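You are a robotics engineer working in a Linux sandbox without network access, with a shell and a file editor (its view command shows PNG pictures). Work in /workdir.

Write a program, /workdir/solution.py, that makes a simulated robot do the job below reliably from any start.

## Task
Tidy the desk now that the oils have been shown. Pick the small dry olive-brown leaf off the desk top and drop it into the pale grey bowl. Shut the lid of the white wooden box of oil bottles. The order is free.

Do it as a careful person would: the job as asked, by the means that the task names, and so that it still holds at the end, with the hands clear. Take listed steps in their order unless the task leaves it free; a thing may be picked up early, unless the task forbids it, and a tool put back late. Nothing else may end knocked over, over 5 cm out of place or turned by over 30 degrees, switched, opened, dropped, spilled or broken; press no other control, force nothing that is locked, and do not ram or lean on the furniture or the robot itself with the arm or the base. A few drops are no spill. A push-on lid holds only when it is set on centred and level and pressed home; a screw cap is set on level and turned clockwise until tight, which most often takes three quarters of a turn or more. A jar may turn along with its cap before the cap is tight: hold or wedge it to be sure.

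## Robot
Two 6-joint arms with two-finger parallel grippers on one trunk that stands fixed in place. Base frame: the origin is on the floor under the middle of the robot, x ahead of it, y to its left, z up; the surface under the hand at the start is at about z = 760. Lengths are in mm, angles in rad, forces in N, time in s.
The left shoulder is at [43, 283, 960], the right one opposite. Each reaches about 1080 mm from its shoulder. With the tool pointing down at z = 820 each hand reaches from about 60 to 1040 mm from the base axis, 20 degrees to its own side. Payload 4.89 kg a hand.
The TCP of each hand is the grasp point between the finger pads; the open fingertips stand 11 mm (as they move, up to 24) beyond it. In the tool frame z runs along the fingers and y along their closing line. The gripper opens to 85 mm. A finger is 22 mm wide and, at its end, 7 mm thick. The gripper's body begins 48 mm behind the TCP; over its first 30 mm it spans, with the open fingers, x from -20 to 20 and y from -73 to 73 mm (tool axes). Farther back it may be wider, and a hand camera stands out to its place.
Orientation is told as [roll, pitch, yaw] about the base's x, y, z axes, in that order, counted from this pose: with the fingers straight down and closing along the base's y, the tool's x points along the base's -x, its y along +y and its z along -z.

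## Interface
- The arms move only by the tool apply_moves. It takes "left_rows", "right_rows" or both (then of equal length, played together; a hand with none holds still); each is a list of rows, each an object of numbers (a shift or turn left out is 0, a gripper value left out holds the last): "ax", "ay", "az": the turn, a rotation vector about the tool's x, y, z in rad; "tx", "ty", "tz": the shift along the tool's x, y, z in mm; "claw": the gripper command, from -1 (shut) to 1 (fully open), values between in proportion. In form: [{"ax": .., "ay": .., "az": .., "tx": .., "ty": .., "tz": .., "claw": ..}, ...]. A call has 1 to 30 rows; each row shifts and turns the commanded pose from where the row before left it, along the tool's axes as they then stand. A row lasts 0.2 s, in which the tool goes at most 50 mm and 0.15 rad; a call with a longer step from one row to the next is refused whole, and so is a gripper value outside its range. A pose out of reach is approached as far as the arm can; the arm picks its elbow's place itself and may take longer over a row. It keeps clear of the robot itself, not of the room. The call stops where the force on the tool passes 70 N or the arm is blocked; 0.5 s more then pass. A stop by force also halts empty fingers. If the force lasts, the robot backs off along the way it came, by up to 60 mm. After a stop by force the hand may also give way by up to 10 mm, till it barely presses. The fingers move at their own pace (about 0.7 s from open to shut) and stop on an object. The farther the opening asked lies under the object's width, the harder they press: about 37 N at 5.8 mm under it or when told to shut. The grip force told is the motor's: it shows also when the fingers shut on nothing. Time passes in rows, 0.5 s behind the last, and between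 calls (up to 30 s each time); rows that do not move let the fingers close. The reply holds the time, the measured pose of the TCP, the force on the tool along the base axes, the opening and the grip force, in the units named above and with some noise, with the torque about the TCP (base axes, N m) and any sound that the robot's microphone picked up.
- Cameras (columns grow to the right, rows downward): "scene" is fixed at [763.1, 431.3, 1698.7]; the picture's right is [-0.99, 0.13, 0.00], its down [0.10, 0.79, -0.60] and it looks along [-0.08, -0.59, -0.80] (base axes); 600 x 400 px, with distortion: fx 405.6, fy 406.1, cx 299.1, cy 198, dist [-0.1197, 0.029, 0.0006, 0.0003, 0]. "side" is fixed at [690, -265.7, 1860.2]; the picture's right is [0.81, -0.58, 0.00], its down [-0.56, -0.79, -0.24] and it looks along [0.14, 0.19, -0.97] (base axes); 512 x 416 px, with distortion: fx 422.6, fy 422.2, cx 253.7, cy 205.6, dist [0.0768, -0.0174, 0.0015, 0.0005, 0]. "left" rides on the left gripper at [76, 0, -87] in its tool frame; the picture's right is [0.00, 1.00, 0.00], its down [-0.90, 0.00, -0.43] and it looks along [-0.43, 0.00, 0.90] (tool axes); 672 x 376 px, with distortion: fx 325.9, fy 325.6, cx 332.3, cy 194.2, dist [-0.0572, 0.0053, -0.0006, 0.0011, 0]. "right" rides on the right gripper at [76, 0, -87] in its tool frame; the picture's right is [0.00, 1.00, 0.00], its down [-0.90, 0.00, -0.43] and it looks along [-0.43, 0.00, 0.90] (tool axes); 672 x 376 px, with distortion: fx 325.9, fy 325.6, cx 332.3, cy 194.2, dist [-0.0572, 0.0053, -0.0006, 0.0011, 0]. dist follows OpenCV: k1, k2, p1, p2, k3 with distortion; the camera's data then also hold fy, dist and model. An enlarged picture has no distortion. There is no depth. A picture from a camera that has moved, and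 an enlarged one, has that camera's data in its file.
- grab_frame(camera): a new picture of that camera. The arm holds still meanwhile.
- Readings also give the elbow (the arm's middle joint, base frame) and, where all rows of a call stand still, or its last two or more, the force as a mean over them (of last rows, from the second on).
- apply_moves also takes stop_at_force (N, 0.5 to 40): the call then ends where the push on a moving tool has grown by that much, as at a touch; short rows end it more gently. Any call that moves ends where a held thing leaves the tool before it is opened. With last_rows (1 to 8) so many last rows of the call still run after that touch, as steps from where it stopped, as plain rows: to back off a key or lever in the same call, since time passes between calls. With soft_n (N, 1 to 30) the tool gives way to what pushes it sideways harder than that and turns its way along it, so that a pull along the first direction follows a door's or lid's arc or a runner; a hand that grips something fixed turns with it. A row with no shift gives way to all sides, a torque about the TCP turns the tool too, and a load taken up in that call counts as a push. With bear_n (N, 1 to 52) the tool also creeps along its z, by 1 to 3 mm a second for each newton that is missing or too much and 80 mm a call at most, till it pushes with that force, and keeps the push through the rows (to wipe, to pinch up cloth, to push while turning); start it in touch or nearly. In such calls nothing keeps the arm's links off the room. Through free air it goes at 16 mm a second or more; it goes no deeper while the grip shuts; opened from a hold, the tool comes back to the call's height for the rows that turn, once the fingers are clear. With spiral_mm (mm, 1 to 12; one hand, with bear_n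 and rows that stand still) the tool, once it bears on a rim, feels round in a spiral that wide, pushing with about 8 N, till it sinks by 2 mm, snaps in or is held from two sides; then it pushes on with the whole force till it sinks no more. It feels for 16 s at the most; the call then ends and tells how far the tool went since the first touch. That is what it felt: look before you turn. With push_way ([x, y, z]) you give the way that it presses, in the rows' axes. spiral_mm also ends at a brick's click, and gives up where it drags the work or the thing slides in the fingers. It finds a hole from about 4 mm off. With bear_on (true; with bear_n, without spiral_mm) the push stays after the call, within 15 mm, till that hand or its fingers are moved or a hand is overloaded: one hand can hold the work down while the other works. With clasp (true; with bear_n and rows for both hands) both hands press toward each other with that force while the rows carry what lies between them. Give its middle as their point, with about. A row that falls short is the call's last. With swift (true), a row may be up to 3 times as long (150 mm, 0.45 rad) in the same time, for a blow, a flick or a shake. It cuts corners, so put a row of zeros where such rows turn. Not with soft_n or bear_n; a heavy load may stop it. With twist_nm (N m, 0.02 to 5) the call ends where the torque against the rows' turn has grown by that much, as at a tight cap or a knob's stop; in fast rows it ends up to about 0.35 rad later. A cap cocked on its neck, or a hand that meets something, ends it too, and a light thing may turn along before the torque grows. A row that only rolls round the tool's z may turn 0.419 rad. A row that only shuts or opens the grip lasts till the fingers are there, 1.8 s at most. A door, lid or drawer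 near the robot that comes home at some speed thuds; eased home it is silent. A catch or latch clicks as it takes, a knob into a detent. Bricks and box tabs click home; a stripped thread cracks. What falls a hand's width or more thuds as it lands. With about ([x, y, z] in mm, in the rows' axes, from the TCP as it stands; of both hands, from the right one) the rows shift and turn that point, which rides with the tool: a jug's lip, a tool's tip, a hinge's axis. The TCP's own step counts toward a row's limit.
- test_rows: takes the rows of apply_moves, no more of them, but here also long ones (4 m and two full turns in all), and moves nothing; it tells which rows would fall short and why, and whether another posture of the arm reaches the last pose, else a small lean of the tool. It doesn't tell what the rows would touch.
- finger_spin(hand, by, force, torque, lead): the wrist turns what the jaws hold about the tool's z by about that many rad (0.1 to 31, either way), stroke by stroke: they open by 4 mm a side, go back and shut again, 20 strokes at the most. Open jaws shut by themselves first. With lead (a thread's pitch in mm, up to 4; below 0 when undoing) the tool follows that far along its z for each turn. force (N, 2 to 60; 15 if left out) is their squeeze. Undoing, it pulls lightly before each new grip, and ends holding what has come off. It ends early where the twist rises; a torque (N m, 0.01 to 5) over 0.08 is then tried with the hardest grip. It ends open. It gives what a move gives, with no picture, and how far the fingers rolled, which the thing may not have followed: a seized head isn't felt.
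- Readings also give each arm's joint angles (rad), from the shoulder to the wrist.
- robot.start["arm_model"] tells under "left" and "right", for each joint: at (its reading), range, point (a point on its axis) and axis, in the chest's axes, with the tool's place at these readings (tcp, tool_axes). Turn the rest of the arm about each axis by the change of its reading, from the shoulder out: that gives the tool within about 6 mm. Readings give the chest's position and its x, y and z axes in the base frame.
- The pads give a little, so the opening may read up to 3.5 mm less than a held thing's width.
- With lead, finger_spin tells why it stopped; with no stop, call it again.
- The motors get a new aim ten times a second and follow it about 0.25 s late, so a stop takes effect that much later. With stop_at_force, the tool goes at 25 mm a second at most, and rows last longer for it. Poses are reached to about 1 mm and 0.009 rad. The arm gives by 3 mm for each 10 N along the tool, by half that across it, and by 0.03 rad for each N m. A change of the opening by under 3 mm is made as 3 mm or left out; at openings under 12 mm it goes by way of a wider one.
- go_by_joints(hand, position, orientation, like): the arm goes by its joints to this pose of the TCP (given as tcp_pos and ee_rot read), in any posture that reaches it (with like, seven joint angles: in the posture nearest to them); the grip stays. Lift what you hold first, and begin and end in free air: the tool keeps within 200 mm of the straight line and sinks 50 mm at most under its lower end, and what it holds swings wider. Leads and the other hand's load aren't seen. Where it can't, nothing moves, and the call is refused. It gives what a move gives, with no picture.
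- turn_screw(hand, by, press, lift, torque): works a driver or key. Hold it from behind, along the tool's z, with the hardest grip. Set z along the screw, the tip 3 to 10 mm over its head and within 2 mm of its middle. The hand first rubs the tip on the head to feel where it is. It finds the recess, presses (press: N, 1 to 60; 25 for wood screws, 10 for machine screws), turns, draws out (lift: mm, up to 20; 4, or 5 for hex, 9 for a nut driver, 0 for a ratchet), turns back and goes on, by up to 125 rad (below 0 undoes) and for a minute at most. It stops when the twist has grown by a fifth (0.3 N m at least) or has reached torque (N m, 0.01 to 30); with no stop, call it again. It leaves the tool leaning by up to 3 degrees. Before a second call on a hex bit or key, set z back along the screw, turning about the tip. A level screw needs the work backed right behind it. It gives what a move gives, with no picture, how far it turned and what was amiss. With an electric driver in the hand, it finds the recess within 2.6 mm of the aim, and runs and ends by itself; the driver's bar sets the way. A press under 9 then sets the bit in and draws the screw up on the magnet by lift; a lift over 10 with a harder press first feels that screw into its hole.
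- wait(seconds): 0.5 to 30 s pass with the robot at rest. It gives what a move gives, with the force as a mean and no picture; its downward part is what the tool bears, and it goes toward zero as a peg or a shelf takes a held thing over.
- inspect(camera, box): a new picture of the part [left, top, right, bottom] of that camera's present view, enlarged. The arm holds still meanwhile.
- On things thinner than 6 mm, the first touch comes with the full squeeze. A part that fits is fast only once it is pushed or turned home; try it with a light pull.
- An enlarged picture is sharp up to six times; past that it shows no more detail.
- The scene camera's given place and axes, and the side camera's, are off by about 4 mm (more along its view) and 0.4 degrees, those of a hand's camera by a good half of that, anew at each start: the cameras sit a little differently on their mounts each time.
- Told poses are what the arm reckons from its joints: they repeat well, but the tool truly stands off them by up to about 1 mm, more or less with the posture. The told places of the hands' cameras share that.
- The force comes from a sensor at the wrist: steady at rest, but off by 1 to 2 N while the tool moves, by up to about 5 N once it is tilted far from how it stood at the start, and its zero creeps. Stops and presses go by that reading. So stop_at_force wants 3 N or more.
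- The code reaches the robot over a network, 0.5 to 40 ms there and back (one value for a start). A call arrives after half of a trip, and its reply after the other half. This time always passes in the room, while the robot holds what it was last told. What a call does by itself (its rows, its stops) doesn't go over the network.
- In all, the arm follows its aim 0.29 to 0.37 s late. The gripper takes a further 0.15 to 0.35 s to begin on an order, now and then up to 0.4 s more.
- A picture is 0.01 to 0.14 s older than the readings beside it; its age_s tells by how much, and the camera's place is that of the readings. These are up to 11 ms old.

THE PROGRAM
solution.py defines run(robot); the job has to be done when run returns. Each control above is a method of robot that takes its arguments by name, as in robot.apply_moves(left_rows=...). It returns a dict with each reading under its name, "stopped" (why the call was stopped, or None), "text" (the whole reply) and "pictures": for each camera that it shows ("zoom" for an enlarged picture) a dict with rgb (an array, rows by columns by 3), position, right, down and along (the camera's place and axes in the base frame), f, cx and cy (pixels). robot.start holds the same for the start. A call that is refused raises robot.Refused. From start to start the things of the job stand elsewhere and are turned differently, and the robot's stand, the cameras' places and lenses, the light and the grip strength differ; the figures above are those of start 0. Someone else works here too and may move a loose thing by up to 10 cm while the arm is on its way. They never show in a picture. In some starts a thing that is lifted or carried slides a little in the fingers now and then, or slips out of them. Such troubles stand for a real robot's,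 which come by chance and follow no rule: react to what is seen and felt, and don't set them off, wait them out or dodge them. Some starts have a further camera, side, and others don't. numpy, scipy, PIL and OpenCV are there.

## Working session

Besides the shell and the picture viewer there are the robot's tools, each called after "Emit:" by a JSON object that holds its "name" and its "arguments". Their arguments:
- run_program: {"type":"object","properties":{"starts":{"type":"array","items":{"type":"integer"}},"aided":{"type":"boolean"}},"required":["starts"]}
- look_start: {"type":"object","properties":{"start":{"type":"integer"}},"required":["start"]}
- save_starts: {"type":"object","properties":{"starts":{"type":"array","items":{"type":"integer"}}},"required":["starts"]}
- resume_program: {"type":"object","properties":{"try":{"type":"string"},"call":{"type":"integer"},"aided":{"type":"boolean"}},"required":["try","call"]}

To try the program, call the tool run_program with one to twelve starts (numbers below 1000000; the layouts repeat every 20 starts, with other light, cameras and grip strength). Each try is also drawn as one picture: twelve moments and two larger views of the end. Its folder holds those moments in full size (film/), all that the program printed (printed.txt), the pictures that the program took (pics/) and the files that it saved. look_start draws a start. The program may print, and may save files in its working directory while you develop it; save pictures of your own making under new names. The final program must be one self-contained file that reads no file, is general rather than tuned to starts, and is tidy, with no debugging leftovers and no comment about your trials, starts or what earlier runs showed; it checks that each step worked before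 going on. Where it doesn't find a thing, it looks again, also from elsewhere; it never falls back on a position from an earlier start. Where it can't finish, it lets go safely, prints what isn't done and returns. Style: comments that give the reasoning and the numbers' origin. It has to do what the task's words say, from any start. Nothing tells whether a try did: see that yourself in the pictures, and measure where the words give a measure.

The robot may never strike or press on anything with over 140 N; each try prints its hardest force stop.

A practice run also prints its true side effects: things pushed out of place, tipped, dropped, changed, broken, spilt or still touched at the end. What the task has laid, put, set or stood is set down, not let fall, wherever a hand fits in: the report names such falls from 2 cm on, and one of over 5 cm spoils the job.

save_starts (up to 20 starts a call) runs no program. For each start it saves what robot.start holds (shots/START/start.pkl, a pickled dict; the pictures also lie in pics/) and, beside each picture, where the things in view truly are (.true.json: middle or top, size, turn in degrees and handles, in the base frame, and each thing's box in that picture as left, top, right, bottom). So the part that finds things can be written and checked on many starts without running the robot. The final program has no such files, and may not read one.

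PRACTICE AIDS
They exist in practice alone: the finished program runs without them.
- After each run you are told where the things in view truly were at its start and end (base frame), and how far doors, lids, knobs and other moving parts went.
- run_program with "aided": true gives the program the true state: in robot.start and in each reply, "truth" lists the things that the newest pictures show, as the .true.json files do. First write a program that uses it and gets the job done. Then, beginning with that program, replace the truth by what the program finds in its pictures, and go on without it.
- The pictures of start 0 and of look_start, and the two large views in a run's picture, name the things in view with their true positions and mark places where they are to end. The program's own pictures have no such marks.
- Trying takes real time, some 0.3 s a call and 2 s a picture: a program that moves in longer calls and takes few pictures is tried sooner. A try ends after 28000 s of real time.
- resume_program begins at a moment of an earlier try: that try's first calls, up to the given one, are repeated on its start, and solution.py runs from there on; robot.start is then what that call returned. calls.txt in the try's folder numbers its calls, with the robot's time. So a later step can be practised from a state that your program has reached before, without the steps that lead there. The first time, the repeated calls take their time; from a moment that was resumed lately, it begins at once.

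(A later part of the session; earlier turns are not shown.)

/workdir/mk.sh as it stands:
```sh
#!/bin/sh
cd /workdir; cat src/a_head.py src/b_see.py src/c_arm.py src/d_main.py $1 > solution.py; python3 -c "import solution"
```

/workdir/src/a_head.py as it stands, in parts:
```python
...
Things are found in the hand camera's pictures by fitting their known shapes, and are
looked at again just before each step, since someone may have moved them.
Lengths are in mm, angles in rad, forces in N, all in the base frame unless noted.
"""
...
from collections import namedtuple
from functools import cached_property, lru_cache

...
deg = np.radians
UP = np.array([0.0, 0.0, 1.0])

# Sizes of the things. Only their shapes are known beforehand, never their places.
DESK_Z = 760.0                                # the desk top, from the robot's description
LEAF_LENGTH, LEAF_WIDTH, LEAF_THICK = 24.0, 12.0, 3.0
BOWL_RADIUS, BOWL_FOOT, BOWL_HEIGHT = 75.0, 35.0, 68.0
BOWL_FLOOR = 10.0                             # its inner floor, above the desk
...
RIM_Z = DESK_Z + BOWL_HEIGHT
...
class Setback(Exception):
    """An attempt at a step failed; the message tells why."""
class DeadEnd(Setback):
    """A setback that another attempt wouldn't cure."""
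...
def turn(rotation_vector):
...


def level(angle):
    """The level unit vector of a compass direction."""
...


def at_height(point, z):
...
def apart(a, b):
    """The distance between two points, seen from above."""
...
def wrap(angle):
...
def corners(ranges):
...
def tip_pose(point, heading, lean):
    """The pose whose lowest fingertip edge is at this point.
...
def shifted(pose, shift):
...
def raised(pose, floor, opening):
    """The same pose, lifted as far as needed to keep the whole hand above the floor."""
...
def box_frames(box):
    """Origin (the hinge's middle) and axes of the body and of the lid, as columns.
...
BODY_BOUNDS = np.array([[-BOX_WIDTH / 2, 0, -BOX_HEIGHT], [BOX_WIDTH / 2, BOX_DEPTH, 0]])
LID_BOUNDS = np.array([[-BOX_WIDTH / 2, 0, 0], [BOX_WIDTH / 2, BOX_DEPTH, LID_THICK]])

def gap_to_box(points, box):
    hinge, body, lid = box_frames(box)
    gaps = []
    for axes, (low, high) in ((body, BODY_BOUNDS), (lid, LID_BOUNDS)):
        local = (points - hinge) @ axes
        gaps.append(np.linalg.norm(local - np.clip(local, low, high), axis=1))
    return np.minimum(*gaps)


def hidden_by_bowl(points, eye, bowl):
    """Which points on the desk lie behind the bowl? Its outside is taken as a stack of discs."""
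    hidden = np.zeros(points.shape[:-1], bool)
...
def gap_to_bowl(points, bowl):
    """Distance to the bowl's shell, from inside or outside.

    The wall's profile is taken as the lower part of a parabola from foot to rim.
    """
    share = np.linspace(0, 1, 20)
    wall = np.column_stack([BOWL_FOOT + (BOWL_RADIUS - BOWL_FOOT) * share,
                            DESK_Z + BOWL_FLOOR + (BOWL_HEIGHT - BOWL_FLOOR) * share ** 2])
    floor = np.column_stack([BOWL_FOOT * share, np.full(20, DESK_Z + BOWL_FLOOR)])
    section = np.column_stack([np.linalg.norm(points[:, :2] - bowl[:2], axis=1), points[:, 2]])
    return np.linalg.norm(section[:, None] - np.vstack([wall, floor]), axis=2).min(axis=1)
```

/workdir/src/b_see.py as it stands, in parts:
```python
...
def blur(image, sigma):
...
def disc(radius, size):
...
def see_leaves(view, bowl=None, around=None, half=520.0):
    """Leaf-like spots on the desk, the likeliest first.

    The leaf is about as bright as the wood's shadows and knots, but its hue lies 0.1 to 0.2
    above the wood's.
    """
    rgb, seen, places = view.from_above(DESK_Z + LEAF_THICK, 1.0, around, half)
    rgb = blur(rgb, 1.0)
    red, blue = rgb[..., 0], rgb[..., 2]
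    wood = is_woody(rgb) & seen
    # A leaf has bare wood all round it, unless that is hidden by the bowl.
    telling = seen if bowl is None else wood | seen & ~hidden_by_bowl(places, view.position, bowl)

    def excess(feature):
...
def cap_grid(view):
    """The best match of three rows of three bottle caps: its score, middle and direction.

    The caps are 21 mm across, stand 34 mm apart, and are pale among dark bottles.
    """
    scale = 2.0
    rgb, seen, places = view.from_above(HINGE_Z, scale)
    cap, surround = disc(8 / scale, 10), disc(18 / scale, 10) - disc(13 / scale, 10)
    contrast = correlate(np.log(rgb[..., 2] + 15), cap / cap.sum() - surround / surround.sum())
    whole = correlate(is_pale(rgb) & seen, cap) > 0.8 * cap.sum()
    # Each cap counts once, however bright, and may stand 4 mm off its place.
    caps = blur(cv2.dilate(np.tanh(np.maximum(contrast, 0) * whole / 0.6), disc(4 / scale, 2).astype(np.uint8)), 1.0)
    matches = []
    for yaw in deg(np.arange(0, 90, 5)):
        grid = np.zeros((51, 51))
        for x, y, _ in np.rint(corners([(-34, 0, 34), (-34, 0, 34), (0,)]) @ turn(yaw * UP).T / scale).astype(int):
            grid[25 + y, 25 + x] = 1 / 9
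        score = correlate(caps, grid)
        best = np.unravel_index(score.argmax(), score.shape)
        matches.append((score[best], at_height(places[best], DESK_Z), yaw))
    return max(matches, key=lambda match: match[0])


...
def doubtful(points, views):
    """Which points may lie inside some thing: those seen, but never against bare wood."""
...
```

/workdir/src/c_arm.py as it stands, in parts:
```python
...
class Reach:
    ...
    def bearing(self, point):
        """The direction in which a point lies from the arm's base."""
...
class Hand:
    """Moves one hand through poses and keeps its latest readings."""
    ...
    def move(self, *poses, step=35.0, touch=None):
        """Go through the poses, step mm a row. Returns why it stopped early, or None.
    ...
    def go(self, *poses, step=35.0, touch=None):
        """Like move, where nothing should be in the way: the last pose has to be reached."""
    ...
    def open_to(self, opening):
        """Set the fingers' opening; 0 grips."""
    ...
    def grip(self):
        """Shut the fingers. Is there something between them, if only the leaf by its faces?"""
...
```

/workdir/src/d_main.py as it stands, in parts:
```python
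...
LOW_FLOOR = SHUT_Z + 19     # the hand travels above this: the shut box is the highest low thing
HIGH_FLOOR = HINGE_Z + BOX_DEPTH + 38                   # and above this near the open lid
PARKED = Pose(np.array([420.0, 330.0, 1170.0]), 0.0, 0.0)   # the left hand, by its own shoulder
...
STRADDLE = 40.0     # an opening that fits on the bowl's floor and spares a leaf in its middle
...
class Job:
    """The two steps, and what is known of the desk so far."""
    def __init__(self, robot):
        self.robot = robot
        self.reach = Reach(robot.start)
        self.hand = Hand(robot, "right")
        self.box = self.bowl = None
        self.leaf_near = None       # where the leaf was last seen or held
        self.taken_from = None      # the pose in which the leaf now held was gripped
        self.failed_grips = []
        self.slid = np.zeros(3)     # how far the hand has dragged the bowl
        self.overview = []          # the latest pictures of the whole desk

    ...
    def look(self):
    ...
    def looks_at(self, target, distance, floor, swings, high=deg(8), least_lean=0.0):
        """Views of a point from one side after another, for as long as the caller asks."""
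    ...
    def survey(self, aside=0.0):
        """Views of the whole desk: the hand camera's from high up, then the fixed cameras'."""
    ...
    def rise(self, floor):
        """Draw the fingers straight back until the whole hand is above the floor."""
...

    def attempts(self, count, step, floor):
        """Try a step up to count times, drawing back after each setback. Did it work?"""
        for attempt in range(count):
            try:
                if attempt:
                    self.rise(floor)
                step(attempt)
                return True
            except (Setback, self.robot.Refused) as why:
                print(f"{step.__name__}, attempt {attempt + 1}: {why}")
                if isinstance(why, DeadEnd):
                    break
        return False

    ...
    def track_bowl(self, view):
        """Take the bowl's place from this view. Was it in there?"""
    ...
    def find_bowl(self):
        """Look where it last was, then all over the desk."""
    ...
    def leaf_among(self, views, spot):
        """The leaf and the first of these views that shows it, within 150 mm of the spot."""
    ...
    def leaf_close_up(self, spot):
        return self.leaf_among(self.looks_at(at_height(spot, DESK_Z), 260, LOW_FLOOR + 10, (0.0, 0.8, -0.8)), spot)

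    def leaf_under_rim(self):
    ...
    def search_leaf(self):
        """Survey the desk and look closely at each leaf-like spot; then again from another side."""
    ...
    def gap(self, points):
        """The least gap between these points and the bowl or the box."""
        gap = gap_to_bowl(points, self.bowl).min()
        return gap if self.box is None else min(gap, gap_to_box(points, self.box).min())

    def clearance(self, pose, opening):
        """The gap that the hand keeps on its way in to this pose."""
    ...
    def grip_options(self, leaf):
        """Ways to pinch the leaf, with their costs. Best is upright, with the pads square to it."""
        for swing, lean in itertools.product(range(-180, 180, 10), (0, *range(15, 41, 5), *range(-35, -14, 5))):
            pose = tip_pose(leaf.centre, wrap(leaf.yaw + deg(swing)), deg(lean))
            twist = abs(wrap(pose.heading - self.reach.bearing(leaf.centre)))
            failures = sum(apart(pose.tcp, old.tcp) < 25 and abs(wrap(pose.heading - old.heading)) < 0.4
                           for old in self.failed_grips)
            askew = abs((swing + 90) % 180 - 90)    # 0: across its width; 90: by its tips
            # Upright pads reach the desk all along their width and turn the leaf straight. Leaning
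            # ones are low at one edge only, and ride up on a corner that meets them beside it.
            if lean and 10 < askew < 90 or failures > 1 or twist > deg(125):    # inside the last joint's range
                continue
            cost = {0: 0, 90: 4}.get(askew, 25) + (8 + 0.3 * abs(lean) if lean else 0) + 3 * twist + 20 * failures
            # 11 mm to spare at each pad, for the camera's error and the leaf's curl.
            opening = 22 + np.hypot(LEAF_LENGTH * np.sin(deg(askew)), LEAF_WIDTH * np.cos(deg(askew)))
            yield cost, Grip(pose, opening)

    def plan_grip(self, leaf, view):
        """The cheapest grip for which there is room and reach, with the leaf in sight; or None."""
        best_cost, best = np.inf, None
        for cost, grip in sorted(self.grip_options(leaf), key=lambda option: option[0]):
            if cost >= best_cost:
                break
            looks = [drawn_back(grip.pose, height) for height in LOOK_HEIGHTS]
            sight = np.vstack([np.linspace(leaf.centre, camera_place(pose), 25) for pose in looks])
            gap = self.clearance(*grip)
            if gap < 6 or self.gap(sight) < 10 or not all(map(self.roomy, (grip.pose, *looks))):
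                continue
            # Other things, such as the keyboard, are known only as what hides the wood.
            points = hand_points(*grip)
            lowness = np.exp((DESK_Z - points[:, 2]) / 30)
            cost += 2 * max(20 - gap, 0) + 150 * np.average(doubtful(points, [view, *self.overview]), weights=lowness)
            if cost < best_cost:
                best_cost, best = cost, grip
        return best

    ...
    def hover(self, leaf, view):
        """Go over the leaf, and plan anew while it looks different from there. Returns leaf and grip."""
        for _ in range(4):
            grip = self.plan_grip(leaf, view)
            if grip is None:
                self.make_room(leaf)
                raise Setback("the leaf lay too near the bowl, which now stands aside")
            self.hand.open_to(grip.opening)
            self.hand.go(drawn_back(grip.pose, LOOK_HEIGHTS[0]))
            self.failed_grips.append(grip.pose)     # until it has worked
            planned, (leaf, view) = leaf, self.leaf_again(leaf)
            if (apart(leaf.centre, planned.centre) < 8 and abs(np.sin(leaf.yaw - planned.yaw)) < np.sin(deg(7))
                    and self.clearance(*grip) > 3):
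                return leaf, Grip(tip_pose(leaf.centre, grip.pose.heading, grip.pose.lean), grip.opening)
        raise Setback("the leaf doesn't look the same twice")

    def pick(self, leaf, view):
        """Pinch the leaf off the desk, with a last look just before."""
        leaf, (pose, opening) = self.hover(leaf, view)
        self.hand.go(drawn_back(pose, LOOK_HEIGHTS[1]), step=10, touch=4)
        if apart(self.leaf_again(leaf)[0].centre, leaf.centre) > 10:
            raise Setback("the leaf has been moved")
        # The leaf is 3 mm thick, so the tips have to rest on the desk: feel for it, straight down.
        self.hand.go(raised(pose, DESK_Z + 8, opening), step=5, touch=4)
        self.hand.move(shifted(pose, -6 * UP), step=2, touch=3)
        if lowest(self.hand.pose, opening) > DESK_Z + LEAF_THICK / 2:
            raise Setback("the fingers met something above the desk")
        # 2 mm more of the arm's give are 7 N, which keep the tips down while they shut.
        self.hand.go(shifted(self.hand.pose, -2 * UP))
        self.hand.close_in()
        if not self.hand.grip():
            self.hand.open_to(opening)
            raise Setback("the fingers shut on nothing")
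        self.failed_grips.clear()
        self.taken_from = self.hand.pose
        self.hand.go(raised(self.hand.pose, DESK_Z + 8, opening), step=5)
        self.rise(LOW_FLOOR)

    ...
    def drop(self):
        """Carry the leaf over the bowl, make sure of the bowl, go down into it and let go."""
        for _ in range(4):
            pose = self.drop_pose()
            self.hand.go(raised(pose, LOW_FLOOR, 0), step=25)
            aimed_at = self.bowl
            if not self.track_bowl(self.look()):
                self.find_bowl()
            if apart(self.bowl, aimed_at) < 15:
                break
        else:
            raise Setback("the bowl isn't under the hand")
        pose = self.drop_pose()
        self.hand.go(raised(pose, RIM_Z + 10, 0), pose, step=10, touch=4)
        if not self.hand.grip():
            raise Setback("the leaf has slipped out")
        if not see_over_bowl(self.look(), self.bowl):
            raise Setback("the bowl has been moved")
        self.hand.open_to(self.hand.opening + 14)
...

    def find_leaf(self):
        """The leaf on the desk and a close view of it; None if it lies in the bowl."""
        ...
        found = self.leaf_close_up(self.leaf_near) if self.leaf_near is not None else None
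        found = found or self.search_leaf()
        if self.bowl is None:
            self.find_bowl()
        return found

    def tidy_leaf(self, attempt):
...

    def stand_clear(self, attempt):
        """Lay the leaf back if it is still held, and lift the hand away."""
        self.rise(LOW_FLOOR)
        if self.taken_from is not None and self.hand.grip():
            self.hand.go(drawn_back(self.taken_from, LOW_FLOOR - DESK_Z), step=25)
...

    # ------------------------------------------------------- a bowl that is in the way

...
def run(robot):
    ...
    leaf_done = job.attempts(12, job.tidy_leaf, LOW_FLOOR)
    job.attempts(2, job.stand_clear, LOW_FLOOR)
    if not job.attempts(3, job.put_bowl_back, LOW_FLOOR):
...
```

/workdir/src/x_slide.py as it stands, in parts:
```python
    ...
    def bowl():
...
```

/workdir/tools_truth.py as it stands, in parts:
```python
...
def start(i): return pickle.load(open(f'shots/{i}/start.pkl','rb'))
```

```bash
cd /workdir && python3 - <<'EOF'
p='src/d_main.py'
s=open(p).read()
a=s.index('    # ------------------------------------------------------- a bowl that is in the way')
new='''    # ------------------------------------------------------- where a grip has no room

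    def can_drag(self, pose, shift, opening):
        ends = [shifted(pose, move + height * UP) for move in (0, shift) for height in (-20, 90)]
        return all(map(self.roomy, ends)) and self.clearance(pose, opening) > 4

    def drag(self, pose, shift):
        """From 10 mm over a thing, press the fingertips on it and drag it over the desk."""
        self.hand.go(pose, step=10, touch=4)
        self.hand.move(shifted(pose, -20 * UP), step=2, touch=3)
        # 6 mm of the arm's give are about 12 N; from 10 N on, the tips hold the bowl better than the desk does.
        pressed = shifted(self.hand.pose, -6 * UP)
        self.hand.go(pressed, shifted(pressed, shift), shifted(pressed, shift + 20 * UP), step=5)
        self.rise(LOW_FLOOR)

    def rake_leaf(self, leaf):
        """Drag the leaf away from the box. Could the fingertips get at it?

        A part of their face is enough, but it has to lie flat: leaning, it slips off.
        """
        heading = max((wrap(self.box.yaw + quarter) for quarter in deg([0, 90, 180, 270])),
                      key=lambda side: gap_to_box(leaf.centre - 50 * level(side), self.box))
        away = -level(heading)
        for lean, short in itertools.product(deg([0, 5]), (0, 4, 8, 12)):
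            pose = tip_pose(leaf.centre + short * away + (LEAF_THICK + 10) * UP, heading, lean)
            if self.can_drag(pose, 40 * away, 0) and self.clearance(shifted(pose, 40 * away), 0) > 4:
                self.hand.go(raised(pose, LOW_FLOOR, 0))
                self.hand.open_to(0)
                self.drag(pose, 40 * away)
                return True
        return False

    def slide_start(self, shift):
        """The pose over the bowl's floor from which the hand can drag it that far, or None."""
        spot = at_height(self.bowl, DESK_Z + BOWL_FLOOR + 10)
        poses = (tip_pose(spot, self.reach.bearing(spot), lean) for lean in deg(np.arange(0, 36, 5)))
        return next((pose for pose in poses if self.can_drag(pose, shift, STRADDLE)), None)

    def slide_bowl(self, shift):
        """Drag the bowl by its floor: a push on its wall would tip it."""
        pose, before = self.slide_start(shift), self.bowl
        if pose is None:
            raise DeadEnd("the bowl is out of reach")
        self.hand.open_to(STRADDLE)
        self.hand.go(raised(pose, LOW_FLOOR, 0))
        if not self.track_bowl(self.look()) or apart(self.bowl, before) > 10:
            raise Setback("the bowl has been moved")
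        self.drag(shifted(pose, self.bowl - before), shift)
        self.slid, self.bowl = self.slid + shift, before + shift
        self.hand.open_to(0)
        self.find_bowl()
        self.slid = self.slid + self.bowl - (before + shift)

    def shift_for_bowl(self, leaf):
        """The shortest slide over bare desk that leaves the hand room at the leaf, or None."""
        wanted = max(BOWL_RADIUS + 60, apart(self.bowl, leaf.centre) + 30)
        views = list(self.survey())
        for length, way in itertools.product(range(35, 126, 15), deg(np.arange(0, 360, 10))):
            shift = length * level(way)
            goal = at_height(self.bowl + shift, DESK_Z)
            # 50 mm beyond its foot: that covers the error in where the desk is seen to end.
            ahead = np.array([goal + (BOWL_FOOT + 50) * level(way + side) for side in np.linspace(-1.5, 1.5, 21)])
            if (apart(goal, leaf.centre) > wanted and shift @ (self.bowl - leaf.centre) > 0
                    and doubtful(ahead, views).sum() < 2 and self.slide_start(shift)
                    and gap_to_box(goal, self.box) > BOWL_RADIUS + 10):
                return shift
        return None

    def make_room(self, leaf):
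        """Part the leaf from the box or the bowl. Beyond 55 and 250 mm, neither is in a grip's way."""
        if gap_to_box(leaf.centre, self.box) < 55 and self.rake_leaf(leaf):
            return
        shift = self.shift_for_bowl(leaf) if apart(leaf.centre, self.bowl) < 250 else None
        if shift is None:
            raise DeadEnd("the hand can't get at the leaf where it lies")
        self.slide_bowl(shift)

    def put_bowl_back(self, attempt):
        if np.linalg.norm(self.slid) > 15:
            self.find_bowl()
            self.slide_bowl(-self.slid)
        if np.linalg.norm(self.slid) > 15:
            raise Setback(f"the bowl stands {np.linalg.norm(self.slid):.0f} mm from its place")


def run(robot):
    job = Job(robot)
    Hand(robot, "left").move(PARKED)
    job.hand.open_to(0)
    # The lid comes first: shut, it is no longer in the way of the hand.
    lid_done = job.attempts(4, job.shut_lid, HIGH_FLOOR)
    leaf_done = job.attempts(12, job.tidy_leaf, LOW_FLOOR)
    job.attempts(2, job.let_go, LOW_FLOOR)
    if not job.attempts(3, job.put_bowl_back, LOW_FLOOR):
        print("NOT DONE: the bowl isn't back in its place.")
    job.draw_back(LOW_FLOOR + 50)
    print("The lid is shut." if lid_done else "NOT DONE: the lid of the oil box isn't shut.")
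    print("The leaf lies in the bowl." if leaf_done else "NOT DONE: the leaf isn't in the bowl.")
'''
s=s[:a]+new
def rep(old,new):
    global s
    assert s.count(old)==1,old
    s=s.replace(old,new)
rep('''    def attempts(self, count, step, floor):
        """Try a step up to count times, drawing back after each setback. Did it work?"""
        for attempt in range(count):
            try:
                if attempt:
                    self.rise(floor)
                step(attempt)
                return True
            except (Setback, self.robot.Refused) as why:
                print(f"{step.__name__}, attempt {attempt + 1}: {why}")
                if isinstance(why, DeadEnd):
''','''    def draw_back(self, floor):
        """Rise as far as the arm can. A slip of the leaf may cut the first move short."""
        for _ in range(2):
            with suppress(Setback, self.robot.Refused):
                self.rise(floor)

    def attempts(self, count, step, floor):
        """Try a step up to count times, drawing back after each setback. Did it work?"""
        for attempt in range(count):
            try:
                step(attempt)
                return True
            except (Setback, self.robot.Refused) as why:
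                print(f"{step.__name__}, attempt {attempt + 1}: {why}")
                self.draw_back(floor)
                if isinstance(why, DeadEnd):
''')
rep('''        gap = gap_to_bowl(points, self.bowl).min()
        return gap if self.box is None else min(gap, gap_to_box(points, self.box).min())
''','''        return min(gap_to_bowl(points, self.bowl), gap_to_box(points, self.box))
''')
rep('raise Setback("the leaf lay too near the bowl, which now stands aside")','raise Setback("a grip had no room, which has now been made")')
rep('''        self.hand.go(raised(pose, RIM_Z + 10, 0), pose, step=10, touch=4)
        if not self.hand.grip():
            raise Setback("the leaf has slipped out")
''','''        self.hand.move(raised(pose, RIM_Z + 10, 0), pose, step=10, touch=4)
        if not self.hand.grip():
            raise Setback("the leaf has slipped out")
        if np.linalg.norm(self.hand.pose.tcp - pose.tcp) > LEAF_LENGTH / 2:     # it may hang out that far
            raise Setback("the hand met something on its way into the bowl")
''')
rep('''        found = found or self.search_leaf()
        if self.bowl is None:
            self.find_bowl()
        return found
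''','''        return found or self.search_leaf()
''')
rep('''        if not self.hand.grip():
            found = self.find_leaf()
            if found is None:
                return
            self.pick(*found)
        self.drop()
''','''        held = self.hand.grip()
        found = None if held else self.find_leaf()
        if self.bowl is None:
            self.find_bowl()
        if found:
            self.pick(*found)
        elif not held:
            return
        self.drop()
''')
rep('''    def stand_clear(self, attempt):
        """Lay the leaf back if it is still held, and lift the hand away."""
        self.rise(LOW_FLOOR)
        if self.taken_from''','''    def let_go(self, attempt):
        """If the leaf is still held, lay it back where it was taken."""
        if self.taken_from''')
rep('''            self.taken_from = None
        self.rise(LOW_FLOOR + 50)
''','''            self.taken_from = None
            self.rise(LOW_FLOOR)
''')
rep("""        """+'"""Pinch the leaf off','''        """Pinch the leaf off''')
open(p,'w').write(s)

p='src/a_head.py'
s=open(p).read()
rep("from functools import","from contextlib import suppress\nfrom functools import")
rep('''def gap_to_box(points, box):
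    hinge, body, lid = box_frames(box)
    gaps = []
    for axes, (low, high) in ((body, BODY_BOUNDS), (lid, LID_BOUNDS)):
        local = (points - hinge) @ axes
        gaps.append(np.linalg.norm(local - np.clip(local, low, high), axis=1))
    return np.minimum(*gaps)
''','''def gap_to_box(points, box):
    """The least distance from a point or points to the box, if its place is known."""
    if box is None:
        return np.inf
    hinge, body, lid = box_frames(box)
    gaps = []
    for axes, (low, high) in ((body, BODY_BOUNDS), (lid, LID_BOUNDS)):
        local = (points - hinge) @ axes
        gaps.append(np.linalg.norm(local - np.clip(local, low, high), axis=-1).min())
    return min(gaps)
''')
rep('''    """Distance to the bowl's shell, from inside or outside.''','''    """The least distance from these points to the bowl's shell, from inside or outside.''')
rep("np.vstack([wall, floor]), axis=2).min(axis=1)","np.vstack([wall, floor]), axis=2).min()")
open(p,'w').write(s)
EOF
sed -i 's/job.stand_clear/job.let_go/' src/x_near.py
cat > src/x_box.py <<'EOF'

# throw-away test: drag the leaf up to the box, then let the program recover
def run(robot):
    for t in robot.start.get('truth',[]): _T[t['name']]=t
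    job = Job(robot)
    Hand(robot, "left").move(PARKED)
    job.hand.open_to(0)
    job.attempts(4, job.shut_lid, HIGH_FLOOR)
    h,b,_=box_frames(job.box); hd=wrap(job.box.yaw+np.pi/2)
    rng=np.random.default_rng(int(_T['dry leaf']['centre'][0]*7+abs(_T['dry leaf']['centre'][1])))
    spot=h+b@[rng.uniform(-50,20),120+rng.uniform(13,26),-62]
    def setup(attempt):
        leaf,view=job.find_leaf()
        if job.bowl is None: job.find_bowl()
        if apart(leaf.centre,spot)<8: return
        p=tip_pose(leaf.centre-13*level(hd)+13*UP,hd,0 if apart(leaf.centre,[43,-283])<870 else deg(5))
        job.hand.go(raised(p,LOW_FLOOR,0)); job.drag(p,spot-leaf.centre); job.leaf_near=spot
        raise Setback('dragged')
    job.attempts(3,setup,LOW_FLOOR)
    print('gap now',gap_to_box(np.array(_T['dry leaf']['centre']),job.box).round(),_T['dry leaf']['centre'])
    print('leaf',job.attempts(12, job.tidy_leaf, LOW_FLOOR),job.slid.round())
    job.attempts(2, job.let_go, LOW_FLOOR)
    print('back',job.attempts(3, job.put_bowl_back, LOW_FLOOR),job.slid.round())
EOF
./mk.sh "src/z_dev.py src/x_box.py"
```

```text
(no output)
```

Emit:
{"name": "run_program", "arguments": {"starts": [207,233,208,235,203], "aided": true}}

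```text
start 207: the program ran to its end; ended at 140 s after 76 calls; force stops 0; side effects: none; picture: runs/026_start207/film.png
truly, at the start (base frame, mm): dry leaf middle [676.0, 69.0, 762.0], turned 47.0 degrees; slop bowl middle [669.0, -124.0, 794.0], turned 88.0 degrees; oil box lid middle [815.0, 175.0, 883.0], turned to 86.2 degrees (shut 0.0, open 108.0); taro plant middle [680.0, 307.0, 957.0], turned -45.0 degrees; shaker lid middle [574.0, 223.0, 830.0], turned -35.0 degrees; fish bowl middle [700.0, 303.0, 839.0], turned -45.0 degrees; fish food shaker middle [574.0, 223.0, 797.0], turned -35.0 degrees; bottle cap middle [774.0, 146.0, 816.0], turned 0.0 degrees; bottle cap middle [763.0, 115.0, 816.0], turned 3.0 degrees; table lamp middle [887.0, 383.0, 1065.0], turned -45.0 degrees; bottle cap middle [753.0, 84.0, 816.0], turned 15.0 degrees; bottle cap middle [806.0, 141.0, 816.0], turned 19.0 degrees; oil bottle middle [774.0, 146.0, 793.0], turned 0.0 degrees; bottle cap middle [793.0, 106.0, 816.0], turned -39.0 degrees; oil bottle middle [763.0, 115.0, 793.0], turned 3.0 degrees; oil bottle middle [753.0, 84.0, 793.0], turned 15.0 degrees
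truly, at the end (base frame, mm): dry leaf middle [664.0, -124.0, 770.0], turned 27.0 degrees; slop bowl middle [669.0, -124.0, 794.0], turned 88.0 degrees; oil box lid middle [796.0, 108.0, 838.0], turned to -0.0 degrees (shut 0.0, open 108.0); bottle cap middle [755.0, 86.0, 816.0], turned 14.0 degrees; bottle cap middle [787.0, 72.0, 816.0], turned 10.0 degrees; bottle cap middle [818.0, 60.0, 816.0], turned -18.0 degrees; bottle cap middle [766.0, 117.0, 816.0], turned 3.0 degrees; bottle cap middle [795.0, 107.0, 816.0], turned -40.0 degrees; bottle cap middle [829.0, 98.0, 816.0], turned -5.0 degrees; oil bottle middle [766.0, 117.0, 793.0], turned 3.0 degrees; oil bottle middle [795.0, 107.0, 793.0], turned -40.0 degrees; left desk drawer middle [616.0, -32.0, 666.0], slid to 0.0 (shut 0.0, open 330.0); oil box middle [796.0, 108.0, 791.0], turned -17.0 degrees; oil bottle middle [829.0, 98.0, 793.0], turned -5.0 degrees; bottle cap middle [777.0, 148.0, 816.0], turned 0.0 degrees; taro plant middle [680.0, 307.0, 957.0], turned -45.0 degrees
truly, parts that move: oil box lid turns from 0 (shut) to 108 (open) degrees: 86.2 at the start, -0 to 86.2 on the way, -0 at the end; left desk drawer slides from 0 (shut) to 330 (open) mm: 0 at the start, 0 to 0 on the way, 0 at the end
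box yaw -17 lid 87 err [-2.  1.] lid 1
setup, attempt 1: dragged
gap now 15.0 [774.0, 34.0, 762.0]
tidy_leaf, attempt 1: a grip had no room, which has now been made
grip at [763.  -2.] hd 66 lean 0 askew 20 gap 26
leaf True [0. 0. 0.]
back True [0. 0. 0.]

start 233: the program ran to its end; ended at 182 s after 98 calls; force stops 0; side effects: none; picture: runs/026_start233/film.png
truly, at the start (base frame, mm): dry leaf middle [736.0, 43.0, 762.0], turned 96.0 degrees; slop bowl middle [768.0, -168.0, 794.0], turned 149.0 degrees; oil box lid middle [886.0, 175.0, 883.0], turned to 86.1 degrees (shut 0.0, open 108.0); taro plant middle [751.0, 307.0, 957.0], turned -45.0 degrees; fish bowl middle [771.0, 303.0, 839.0], turned -45.0 degrees; shaker lid middle [645.0, 223.0, 830.0], turned -35.0 degrees; framed flower print middle [576.0, 712.0, 1097.0], turned -67.0 degrees; table easel middle [598.0, 721.0, 1065.0], turned -67.0 degrees; table lamp middle [958.0, 383.0, 1065.0], turned -45.0 degrees; fish food shaker middle [645.0, 223.0, 797.0], turned -35.0 degrees; bottle cap middle [845.0, 146.0, 816.0], turned 0.0 degrees; bottle cap middle [834.0, 115.0, 816.0], turned 3.0 degrees
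truly, at the end (base frame, mm): dry leaf middle [766.0, -171.0, 770.0], turned 19.0 degrees; slop bowl middle [768.0, -168.0, 794.0], turned 149.0 degrees; oil box lid middle [865.0, 106.0, 838.0], turned to -0.0 degrees (shut 0.0, open 108.0); bottle cap middle [855.0, 70.0, 816.0], turned 10.0 degrees; bottle cap middle [887.0, 59.0, 816.0], turned -17.0 degrees; bottle cap middle [824.0, 84.0, 816.0], turned 15.0 degrees; oil bottle middle [855.0, 70.0, 793.0], turned 10.0 degrees; oil bottle middle [887.0, 59.0, 793.0], turned -17.0 degrees; bottle cap middle [863.0, 106.0, 816.0], turned -39.0 degrees; bottle cap middle [834.0, 115.0, 816.0], turned 3.0 degrees; bottle cap middle [897.0, 96.0, 816.0], turned -4.0 degrees; left desk drawer middle [687.0, -32.0, 666.0], slid to 0.0 (shut 0.0, open 330.0); oil bottle middle [863.0, 106.0, 793.0], turned -39.0 degrees; oil box middle [865.0, 106.0, 791.0], turned -17.0 degrees; oil bottle middle [897.0, 96.0, 793.0], turned -4.0 degrees; ctrl key middle [1052.0, -86.0, 771.0], slid to -0.0 (shut 0.0, open 2.0)
truly, parts that move: oil box lid turns from 0 (shut) to 108 (open) degrees: 86.1 at the start, -0 to 86.1 on the way, -0 at the end; left desk drawer slides from 0 (shut) to 330 (open) mm: 0 at the start, 0 to 0 on the way, 0 at the end; ctrl key slides from 0 (shut) to 2 (open) mm: -0 at the start, -0 to -0 on the way, -0 at the end
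box yaw -17 lid 87 err [-1. -1.] lid 1
setup, attempt 1: dragged
setup, attempt 2: dragged
gap now 23.0 [840.0, 25.0, 762.0]
tidy_leaf, attempt 1: a grip had no room, which has now been made
grip at [828. -12.] hd 72 lean 0 askew 0 gap 26
leaf True [0. 0. 0.]
back True [0. 0. 0.]

start 208: the program ran to its end; ended at 131 s after 76 calls; force stops 0; side effects: none; picture: runs/026_start208/film.png
truly, at the start (base frame, mm): dry leaf middle [817.0, -78.0, 762.0], turned -89.0 degrees; slop bowl middle [680.0, -208.0, 794.0], turned 53.0 degrees; oil box lid middle [850.0, 140.0, 883.0], turned to 86.1 degrees (shut 0.0, open 108.0); taro plant middle [715.0, 272.0, 957.0], turned -45.0 degrees; shaker lid middle [609.0, 188.0, 830.0], turned -35.0 degrees; fish bowl middle [735.0, 268.0, 839.0], turned -45.0 degrees; fish food shaker middle [609.0, 188.0, 797.0], turned -35.0 degrees; bottle cap middle [809.0, 111.0, 816.0], turned 0.0 degrees; bottle cap middle [799.0, 80.0, 816.0], turned 3.0 degrees; table lamp middle [923.0, 348.0, 1065.0], turned -45.0 degrees; bottle cap middle [788.0, 49.0, 816.0], turned 15.0 degrees; bottle cap middle [841.0, 106.0, 816.0], turned 19.0 degrees; bottle cap middle [828.0, 71.0, 816.0], turned -39.0 degrees; oil bottle middle [809.0, 111.0, 793.0], turned 0.0 degrees; oil bottle middle [799.0, 80.0, 793.0], turned 3.0 degrees; bottle cap middle [820.0, 35.0, 816.0], turned 10.0 degrees
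truly, at the end (base frame, mm): dry leaf middle [671.0, -213.0, 770.0], turned -161.0 degrees; slop bowl middle [680.0, -208.0, 794.0], turned 53.0 degrees; oil box lid middle [829.0, 73.0, 838.0], turned to -0.0 degrees (shut 0.0, open 108.0); bottle cap middle [788.0, 50.0, 816.0], turned 14.0 degrees; bottle cap middle [820.0, 36.0, 816.0], turned 10.0 degrees; bottle cap middle [851.0, 25.0, 816.0], turned -18.0 degrees; oil bottle middle [788.0, 50.0, 793.0], turned 14.0 degrees; oil bottle middle [820.0, 36.0, 793.0], turned 10.0 degrees; oil bottle middle [851.0, 25.0, 793.0], turned -18.0 degrees; bottle cap middle [799.0, 81.0, 816.0], turned 3.0 degrees; bottle cap middle [828.0, 72.0, 816.0], turned -40.0 degrees; bottle cap middle [862.0, 62.0, 816.0], turned -5.0 degrees; oil bottle middle [828.0, 72.0, 793.0], turned -40.0 degrees; taro plant middle [715.0, 272.0, 957.0], turned -45.0 degrees; oil box middle [829.0, 73.0, 791.0], turned -17.0 degrees; oil bottle middle [862.0, 62.0, 793.0], turned -5.0 degrees
truly, parts that move: oil box lid turns from 0 (shut) to 108 (open) degrees: 86.1 at the start, -0 to 86.1 on the way, -0 at the end
box yaw -17 lid 87 err [4. 1.] lid 1
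setup, attempt 1: dragged
gap now 12.0 [795.0, 7.0, 762.0]
tidy_leaf, attempt 1: a grip had no room, which has now been made
grip at [786. -31.] hd 89 lean 15 askew 0 gap 22
leaf True [0. 0. 0.]
back True [0. 0. 0.]

start 235: the program ran to its end; ended at 141 s after 76 calls; force stops 0; side effects: none; picture: runs/026_start235/film.png
truly, at the start (base frame, mm): dry leaf middle [890.0, -30.0, 762.0], turned 146.0 degrees; slop bowl middle [842.0, -298.0, 794.0], turned -71.0 degrees; oil box lid middle [886.0, 175.0, 883.0], turned to 86.1 degrees (shut 0.0, open 108.0); taro plant middle [751.0, 307.0, 957.0], turned -45.0 degrees; shaker lid middle [645.0, 223.0, 830.0], turned -35.0 degrees; fish bowl middle [771.0, 303.0, 839.0], turned -45.0 degrees; fish food shaker middle [645.0, 223.0, 797.0], turned -35.0 degrees; table lamp middle [958.0, 383.0, 1065.0], turned -45.0 degrees; table easel middle [598.0, 721.0, 1065.0], turned -67.0 degrees; bottle cap middle [845.0, 146.0, 816.0], turned 0.0 degrees; bottle cap middle [834.0, 115.0, 816.0], turned 3.0 degrees; bottle cap middle [824.0, 84.0, 816.0], turned 15.0 degrees; bottle cap middle [877.0, 141.0, 816.0], turned 19.0 degrees; bottle cap middle [863.0, 106.0, 816.0], turned -39.0 degrees; oil bottle middle [877.0, 141.0, 793.0], turned 19.0 degrees
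truly, at the end (base frame, mm): dry leaf middle [838.0, -298.0, 770.0], turned 99.0 degrees; slop bowl middle [842.0, -298.0, 794.0], turned -71.0 degrees; oil box lid middle [865.0, 106.0, 838.0], turned to -0.0 degrees (shut 0.0, open 108.0); ctrl key middle [1052.0, -86.0, 771.0], slid to -0.0 (shut 0.0, open 2.0); fn key middle [1071.0, -105.0, 771.0], slid to -0.0 (shut 0.0, open 2.0); alt key middle [1088.0, -123.0, 771.0], slid to -0.0 (shut 0.0, open 2.0); shift key middle [1074.0, -79.0, 771.0], slid to -0.0 (shut 0.0, open 2.0); letter z key middle [1097.0, -103.0, 771.0], slid to -0.0 (shut 0.0, open 2.0); space key middle [1141.0, -177.0, 771.0], slid to -0.0 (shut 0.0, open 2.0); letter x key middle [1111.0, -117.0, 771.0], slid to -0.0 (shut 0.0, open 2.0); letter c key middle [1124.0, -130.0, 771.0], slid to -0.0 (shut 0.0, open 2.0); letter v key middle [1137.0, -144.0, 771.0], slid to -0.0 (shut 0.0, open 2.0); letter b key middle [1150.0, -158.0, 771.0], slid to -0.0 (shut 0.0, open 2.0); caps key middle [1085.0, -61.0, 771.0], slid to -0.0 (shut 0.0, open 2.0); letter a key middle [1105.0, -82.0, 771.0], slid to -0.0 (shut 0.0, open 2.0); letter s key middle [1118.0, -96.0, 771.0], slid to -0.0 (shut 0.0, open 2.0)
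truly, parts that move: oil box lid turns from 0 (shut) to 108 (open) degrees: 86.1 at the start, -0 to 86.1 on the way, -0 at the end; ctrl key slides from 0 (shut) to 2 (open) mm: -0 at the start, -0 to -0 on the way, -0 at the end; fn key slides from 0 (shut) to 2 (open) mm: -0 at the start, -0 to -0 on the way, -0 at the end; alt key slides from 0 (shut) to 2 (open) mm: -0 at the start, -0 to -0 on the way, -0 at the end; shift key slides from 0 (shut) to 2 (open) mm: -0 at the start, -0 to -0 on the way, -0 at the end; letter z key slides from 0 (shut) to 2 (open) mm: -0 at the start, -0 to -0 on the way, -0 at the end; space key slides from 0 (shut) to 2 (open) mm: -0 at the start, -0 to -0 on the way, -0 at the end; letter x key slides from 0 (shut) to 2 (open) mm: -0 at the start, -0 to -0 on the way, -0 at the end
box yaw -17 lid 87 err [1. 4.] lid 1
setup, attempt 1: dragged
gap now 21.0 [858.0, 26.0, 762.0]
tidy_leaf, attempt 1: a grip had no room, which has now been made
grip at [851.   6.] hd 68 lean 20 askew -90 gap 20
leaf True [0. 0. 0.]
back True [0. 0. 0.]

start 203: the program ran to its end; ended at 179 s after 116 calls; force stops 0; side effects: none; picture: runs/026_start203/film.png
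truly, at the start (base frame, mm): dry leaf middle [803.0, -83.0, 762.0], turned 119.0 degrees; slop bowl middle [706.0, -190.0, 794.0], turned 166.0 degrees; oil box lid middle [886.0, 175.0, 883.0], turned to 86.1 degrees (shut 0.0, open 108.0); taro plant middle [751.0, 307.0, 957.0], turned -45.0 degrees; shaker lid middle [645.0, 223.0, 830.0], turned -35.0 degrees; fish bowl middle [771.0, 303.0, 839.0], turned -45.0 degrees; fish food shaker middle [645.0, 223.0, 797.0], turned -35.0 degrees; table lamp middle [958.0, 383.0, 1065.0], turned -45.0 degrees; bottle cap middle [845.0, 146.0, 816.0], turned 0.0 degrees; bottle cap middle [834.0, 115.0, 816.0], turned 3.0 degrees; bottle cap middle [824.0, 84.0, 816.0], turned 15.0 degrees; bottle cap middle [877.0, 141.0, 816.0], turned 19.0 degrees; oil bottle middle [845.0, 146.0, 793.0], turned 0.0 degrees; bottle cap middle [863.0, 106.0, 816.0], turned -39.0 degrees; oil bottle middle [834.0, 115.0, 793.0], turned 3.0 degrees
truly, at the end (base frame, mm): dry leaf middle [756.0, -162.0, 770.0], turned 106.0 degrees; slop bowl middle [757.0, -163.0, 794.0], turned 163.0 degrees; oil box lid middle [865.0, 106.0, 838.0], turned to -0.0 degrees (shut 0.0, open 108.0); bottle cap middle [834.0, 115.0, 816.0], turned 3.0 degrees; bottle cap middle [863.0, 106.0, 816.0], turned -39.0 degrees; oil bottle middle [863.0, 106.0, 793.0], turned -39.0 degrees; oil box middle [865.0, 106.0, 791.0], turned -17.0 degrees; oil bottle middle [897.0, 96.0, 793.0], turned -4.0 degrees; bottle cap middle [845.0, 146.0, 816.0], turned 0.0 degrees; bottle cap middle [877.0, 141.0, 816.0], turned 19.0 degrees; ctrl key middle [1052.0, -86.0, 771.0], slid to -0.0 (shut 0.0, open 2.0); bottle cap middle [909.0, 132.0, 816.0], turned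 27.0 degrees; oil bottle middle [877.0, 141.0, 793.0], turned 19.0 degrees; fn key middle [1071.0, -105.0, 771.0], slid to -0.0 (shut 0.0, open 2.0); oil bottle middle [909.0, 132.0, 793.0], turned 27.0 degrees; shift key middle [1074.0, -79.0, 771.0], slid to -0.0 (shut 0.0, open 2.0)
truly, parts that move: oil box lid turns from 0 (shut) to 108 (open) degrees: 86.1 at the start, -0 to 86.1 on the way, -0 at the end; ctrl key slides from 0 (shut) to 2 (open) mm: -0 at the start, -0 to -0 on the way, -0 at the end; left desk drawer slides from 0 (shut) to 330 (open) mm: 0 at the start, 0 to 0 on the way, 0 at the end; fn key slides from 0 (shut) to 2 (open) mm: -0 at the start, -0 to -0 on the way, -0 at the end; shift key slides from 0 (shut) to 2 (open) mm: -0 at the start, -0 to -0 on the way, -0 at the end
box yaw -17 lid 87 err [-4.  1.] lid 1
   at [798. -92. 852.] t 40.1 w 0.0
setup, attempt 1: the hand was stopped: stopped in row 6 (right hand): the force on the tool changed by as much as was asked; the commanded pose now lies on the row's line, as far along as the tool got
   at [798. -86. 852.] t 56.0 w 0.0
setup, attempt 2: the hand was stopped: stopped in row 6 (right hand): the force on the tool changed by as much as was asked; the commanded pose now lies on the row's line, as far along as the tool got
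   at [799. -88. 852.] t 71.9 w 0.0
setup, attempt 3: the hand was stopped: stopped in row 6 (right hand): the force on the tool changed by as much as was asked; the commanded pose now lies on the row's line, as far along as the tool got
gap now 139.0 [803.0, -83.0, 762.0]
tidy_leaf, attempt 1: a grip had no room, which has now been made
grip at [802. -80.] hd 27 lean 0 askew -90 gap 25
leaf True [-43. -13.   0.]
back True [-2. -1.  0.]
```

```bash
cd /workdir && python3 - <<'EOF'
def edit(p,pairs):
    s=open(p).read()
    for old,new in pairs:
        assert s.count(old)==1,old
        s=s.replace(old,new)
    open(p,'w').write(s)
edit('src/a_head.py',[('''looked at again just before each step, since someone may have moved them.
''','''looked at again just before each step, since someone may have moved them. A leaf that slips
out is looked for and picked up again. If it lies too near the box, it is first raked out; if
too near the bowl, that is slid aside, and back at the end.
'''),
("# Sizes of the things. Only their shapes are known beforehand, never their places.",
 "# The things' sizes, as measured. Only their shapes are known beforehand, never their places.")])
edit('src/b_see.py',[('''    The leaf is about as bright as the wood's shadows and knots, but its hue lies 0.1 to 0.2
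    above the wood's.
''','''    The leaf is about as dark as the wood's shadows and knots, and no brighter than the wood
    even in full light, but its hue lies 0.1 to 0.2 above the wood's.
'''),
('''    caps = blur(cv2.dilate(np.tanh(np.maximum(contrast, 0) * whole / 0.6), disc(4 / scale, 2).astype(np.uint8)), 1.0)
''','''    caps = np.tanh(np.maximum(contrast, 0) * whole / 0.6)
    caps = blur(cv2.dilate(caps, disc(4 / scale, 2).astype(np.uint8)), 1.0)
    spots = corners([(-34, 0, 34), (-34, 0, 34), (0,)]) / scale
'''),
("np.rint(corners([(-34, 0, 34), (-34, 0, 34), (0,)]) @ turn(yaw * UP).T / scale).astype(int)","np.rint(spots @ turn(yaw * UP).T).astype(int)")])
edit('src/d_main.py',[
('''        return self.leaf_among(self.looks_at(at_height(spot, DESK_Z), 260, LOW_FLOOR + 10, (0.0, 0.8, -0.8)), spot)
''','''        views = self.looks_at(at_height(spot, DESK_Z), 260, LOW_FLOOR + 10, (0.0, 0.8, -0.8))
        return self.leaf_among(views, spot)
'''),
('''        for swing, lean in itertools.product(range(-180, 180, 10), (0, *range(15, 41, 5), *range(-35, -14, 5))):
''','''        leans = (0, *range(15, 41, 5), *range(-35, -14, 5))     # in degrees, like swing and askew
        for swing, lean in itertools.product(range(-180, 180, 10), leans):
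'''),
('''            if lean and 10 < askew < 90 or failures > 1 or twist > deg(125):    # inside the last joint's range
                continue
''','''            if lean and 10 < askew < 90:
                continue
            if failures > 1 or twist > deg(125):    # that stays inside the last joint's range
                continue
'''),
('''            cost = {0: 0, 90: 4}.get(askew, 25) + (8 + 0.3 * abs(lean) if lean else 0) + 3 * twist + 20 * failures
''','''            cost = {0: 0, 90: 4}.get(askew, 25) + 8 * bool(lean) + 0.3 * abs(lean) + 3 * twist + 20 * failures
'''),
('''            lowness = np.exp((DESK_Z - points[:, 2]) / 30)
            cost += 2 * max(20 - gap, 0) + 150 * np.average(doubtful(points, [view, *self.overview]), weights=lowness)
''','''            lowness = np.exp((DESK_Z - points[:, 2]) / 30)
            risk = np.average(doubtful(points, [view, *self.overview]), weights=lowness)
            cost += 2 * max(20 - gap, 0) + 150 * risk
'''),
('''            if (apart(leaf.centre, planned.centre) < 8 and abs(np.sin(leaf.yaw - planned.yaw)) < np.sin(deg(7))
                    and self.clearance(*grip) > 3):
''','''            aligned = abs(np.sin(leaf.yaw - planned.yaw)) < np.sin(deg(7))
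            if aligned and apart(leaf.centre, planned.centre) < 8 and self.clearance(*grip) > 3:
'''),
('''            ahead = np.array([goal + (BOWL_FOOT + 50) * level(way + side) for side in np.linspace(-1.5, 1.5, 21)])
''','''            ahead = goal + (BOWL_FOOT + 50) * np.array([level(way + side) for side in np.arange(-1.5, 1.6, 0.15)])
'''),
('''        # 6 mm of the arm's give are about 12 N; from 10 N on, the tips hold the bowl better than the desk does.
''','''        # 6 mm of the arm's give are 12 N or more: enough for the tips to hold the bowl better than the desk.
'''),
('''    def can_drag(self, pose, shift, opening):
''','''    def can_drag(self, pose, shift, opening):
        """Is there reach from the press to the travel height at both ends, and room on the way down?"""
'''),
('''    def put_bowl_back(self, attempt):
''','''    def put_bowl_back(self, attempt):
        """Undo the hand's own slides, to well within the 5 cm allowed."""
'''),
])
EOF
./mk.sh && awk 'length>112{print FILENAME": "FNR": "length}' solution.py; python3 -m pyflakes solution.py 2>&1 | head; wc -l solution.py; sed -n '/def draw_back/,/def box_places/p;/def hover/,/def can_drag/p' solution.py
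```

```text
solution.py: 1145: 114
python3.13: No module named pyflakes
1182 solution.py
    def draw_back(self, floor):
        """Rise as far as the arm can. A slip of the leaf may cut the first move short."""
        for _ in range(2):
            with suppress(Setback, self.robot.Refused):
                self.rise(floor)

    def attempts(self, count, step, floor):
        """Try a step up to count times, drawing back after each setback. Did it work?"""
        for attempt in range(count):
            try:
                step(attempt)
                return True
            except (Setback, self.robot.Refused) as why:
                print(f"{step.__name__}, attempt {attempt + 1}: {why}")
                self.draw_back(floor)
                if isinstance(why, DeadEnd):
                    break
        return False

    # ------------------------------------------------------------------------- the lid

    def box_places(self):
    def hover(self, leaf, view):
        """Go over the leaf, and plan anew while it looks different from there. Returns leaf and grip."""
        for _ in range(4):
            grip = self.plan_grip(leaf, view)
            if grip is None:
                self.make_room(leaf)
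                raise Setback("a grip had no room, which has now been made")
            self.hand.open_to(grip.opening)
            self.hand.go(drawn_back(grip.pose, LOOK_HEIGHTS[0]))
            self.failed_grips.append(grip.pose)     # until it has worked
            planned, (leaf, view) = leaf, self.leaf_again(leaf)
            aligned = abs(np.sin(leaf.yaw - planned.yaw)) < np.sin(deg(7))
            if aligned and apart(leaf.centre, planned.centre) < 8 and self.clearance(*grip) > 3:
                return leaf, Grip(tip_pose(leaf.centre, grip.pose.heading, grip.pose.lean), grip.opening)
        raise Setback("the leaf doesn't look the same twice")

    def pick(self, leaf, view):
        """Pinch the leaf off the desk, with a last look just before."""
        leaf, (pose, opening) = self.hover(leaf, view)
        self.hand.go(drawn_back(pose, LOOK_HEIGHTS[1]), step=10, touch=4)
        if apart(self.leaf_again(leaf)[0].centre, leaf.centre) > 10:
            raise Setback("the leaf has been moved")
        # The leaf is 3 mm thick, so the tips have to rest on the desk: feel for it, straight down.
        self.hand.go(raised(pose, DESK_Z + 8, opening), step=5, touch=4)
        self.hand.move(shifted(pose, -6 * UP), step=2, touch=3)
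        if lowest(self.hand.pose, opening) > DESK_Z + LEAF_THICK / 2:
            raise Setback("the fingers met something above the desk")
        # 2 mm more of the arm's give are 7 N, which keep the tips down while they shut.
        self.hand.go(shifted(self.hand.pose, -2 * UP))
        self.hand.close_in()
        if not self.hand.grip():
            self.hand.open_to(opening)
            raise Setback("the fingers shut on nothing")
        self.failed_grips.clear()
        self.taken_from = self.hand.pose
        self.hand.go(raised(self.hand.pose, DESK_Z + 8, opening), step=5)
        self.rise(LOW_FLOOR)

    def drop_pose(self):
        """The leaf 15 mm over the middle of the bowl's floor, the hand as upright as it gets."""
        spot = at_height(self.bowl, DESK_Z + BOWL_FLOOR + 15)
        for swing, lean in itertools.product((0.0, 0.4), deg(np.arange(0, 41, 5))):
            pose = tip_pose(spot, self.reach.bearing(spot) + swing, lean)
            if self.roomy(pose) and self.roomy(raised(pose, LOW_FLOOR, 0)) and self.clearance(pose, 30) > 5:
                return pose
        raise Setback("the bowl is out of reach")

    def drop(self):
        """Carry the leaf over the bowl, make sure of the bowl, go down into it and let go."""
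        for _ in range(4):
            pose = self.drop_pose()
            self.hand.go(raised(pose, LOW_FLOOR, 0), step=25)
            aimed_at = self.bowl
            if not self.track_bowl(self.look()):
                self.find_bowl()
            if apart(self.bowl, aimed_at) < 15:
                break
        else:
            raise Setback("the bowl isn't under the hand")
        pose = self.drop_pose()
        self.hand.move(raised(pose, RIM_Z + 10, 0), pose, step=10, touch=4)
        if not self.hand.grip():
            raise Setback("the leaf has slipped out")
        if np.linalg.norm(self.hand.pose.tcp - pose.tcp) > LEAF_LENGTH / 2:     # it may hang out that far
            raise Setback("the hand met something on its way into the bowl")
        if not see_over_bowl(self.look(), self.bowl):
            raise Setback("the bowl has been moved")
        self.hand.open_to(self.hand.opening + 14)
        self.taken_from = None
        self.hand.go(raised(self.hand.pose, LOW_FLOOR, 0), step=15)

    def find_leaf(self):
        """The leaf on the desk and a close view of it; None if it lies in the bowl."""
        if self.taken_from is not None:     # it slipped out somewhere under the hand
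            self.taken_from, self.leaf_near = None, self.hand.pose.tcp
        if self.bowl is not None and self.leaf_is_in_bowl():    # this also checks the bowl's place
            return None
        found = self.leaf_close_up(self.leaf_near) if self.leaf_near is not None else None
        return found or self.search_leaf()

    def tidy_leaf(self, attempt):
        """Go on from whatever the last attempt left: the leaf held, on the desk or in the bowl."""
        held = self.hand.grip()
        found = None if held else self.find_leaf()
        if self.bowl is None:
            self.find_bowl()
        if found:
            self.pick(*found)
        elif not held:
            return
        self.drop()
        self.leaf_near = self.bowl
        self.hand.open_to(0)
        if not self.leaf_is_in_bowl():
            raise Setback("the leaf isn't to be seen in the bowl")

    def let_go(self, attempt):
        """If the leaf is still held, lay it back where it was taken."""
        if self.taken_from is not None and self.hand.grip():
            self.hand.go(drawn_back(self.taken_from, LOW_FLOOR - DESK_Z), step=25)
            self.hand.move(self.taken_from, step=5, touch=3)
            self.hand.open_to(self.hand.opening + 14)
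            self.taken_from = None
            self.rise(LOW_FLOOR)

    # ------------------------------------------------------- where a grip has no room

    def can_drag(self, pose, shift, opening):
```

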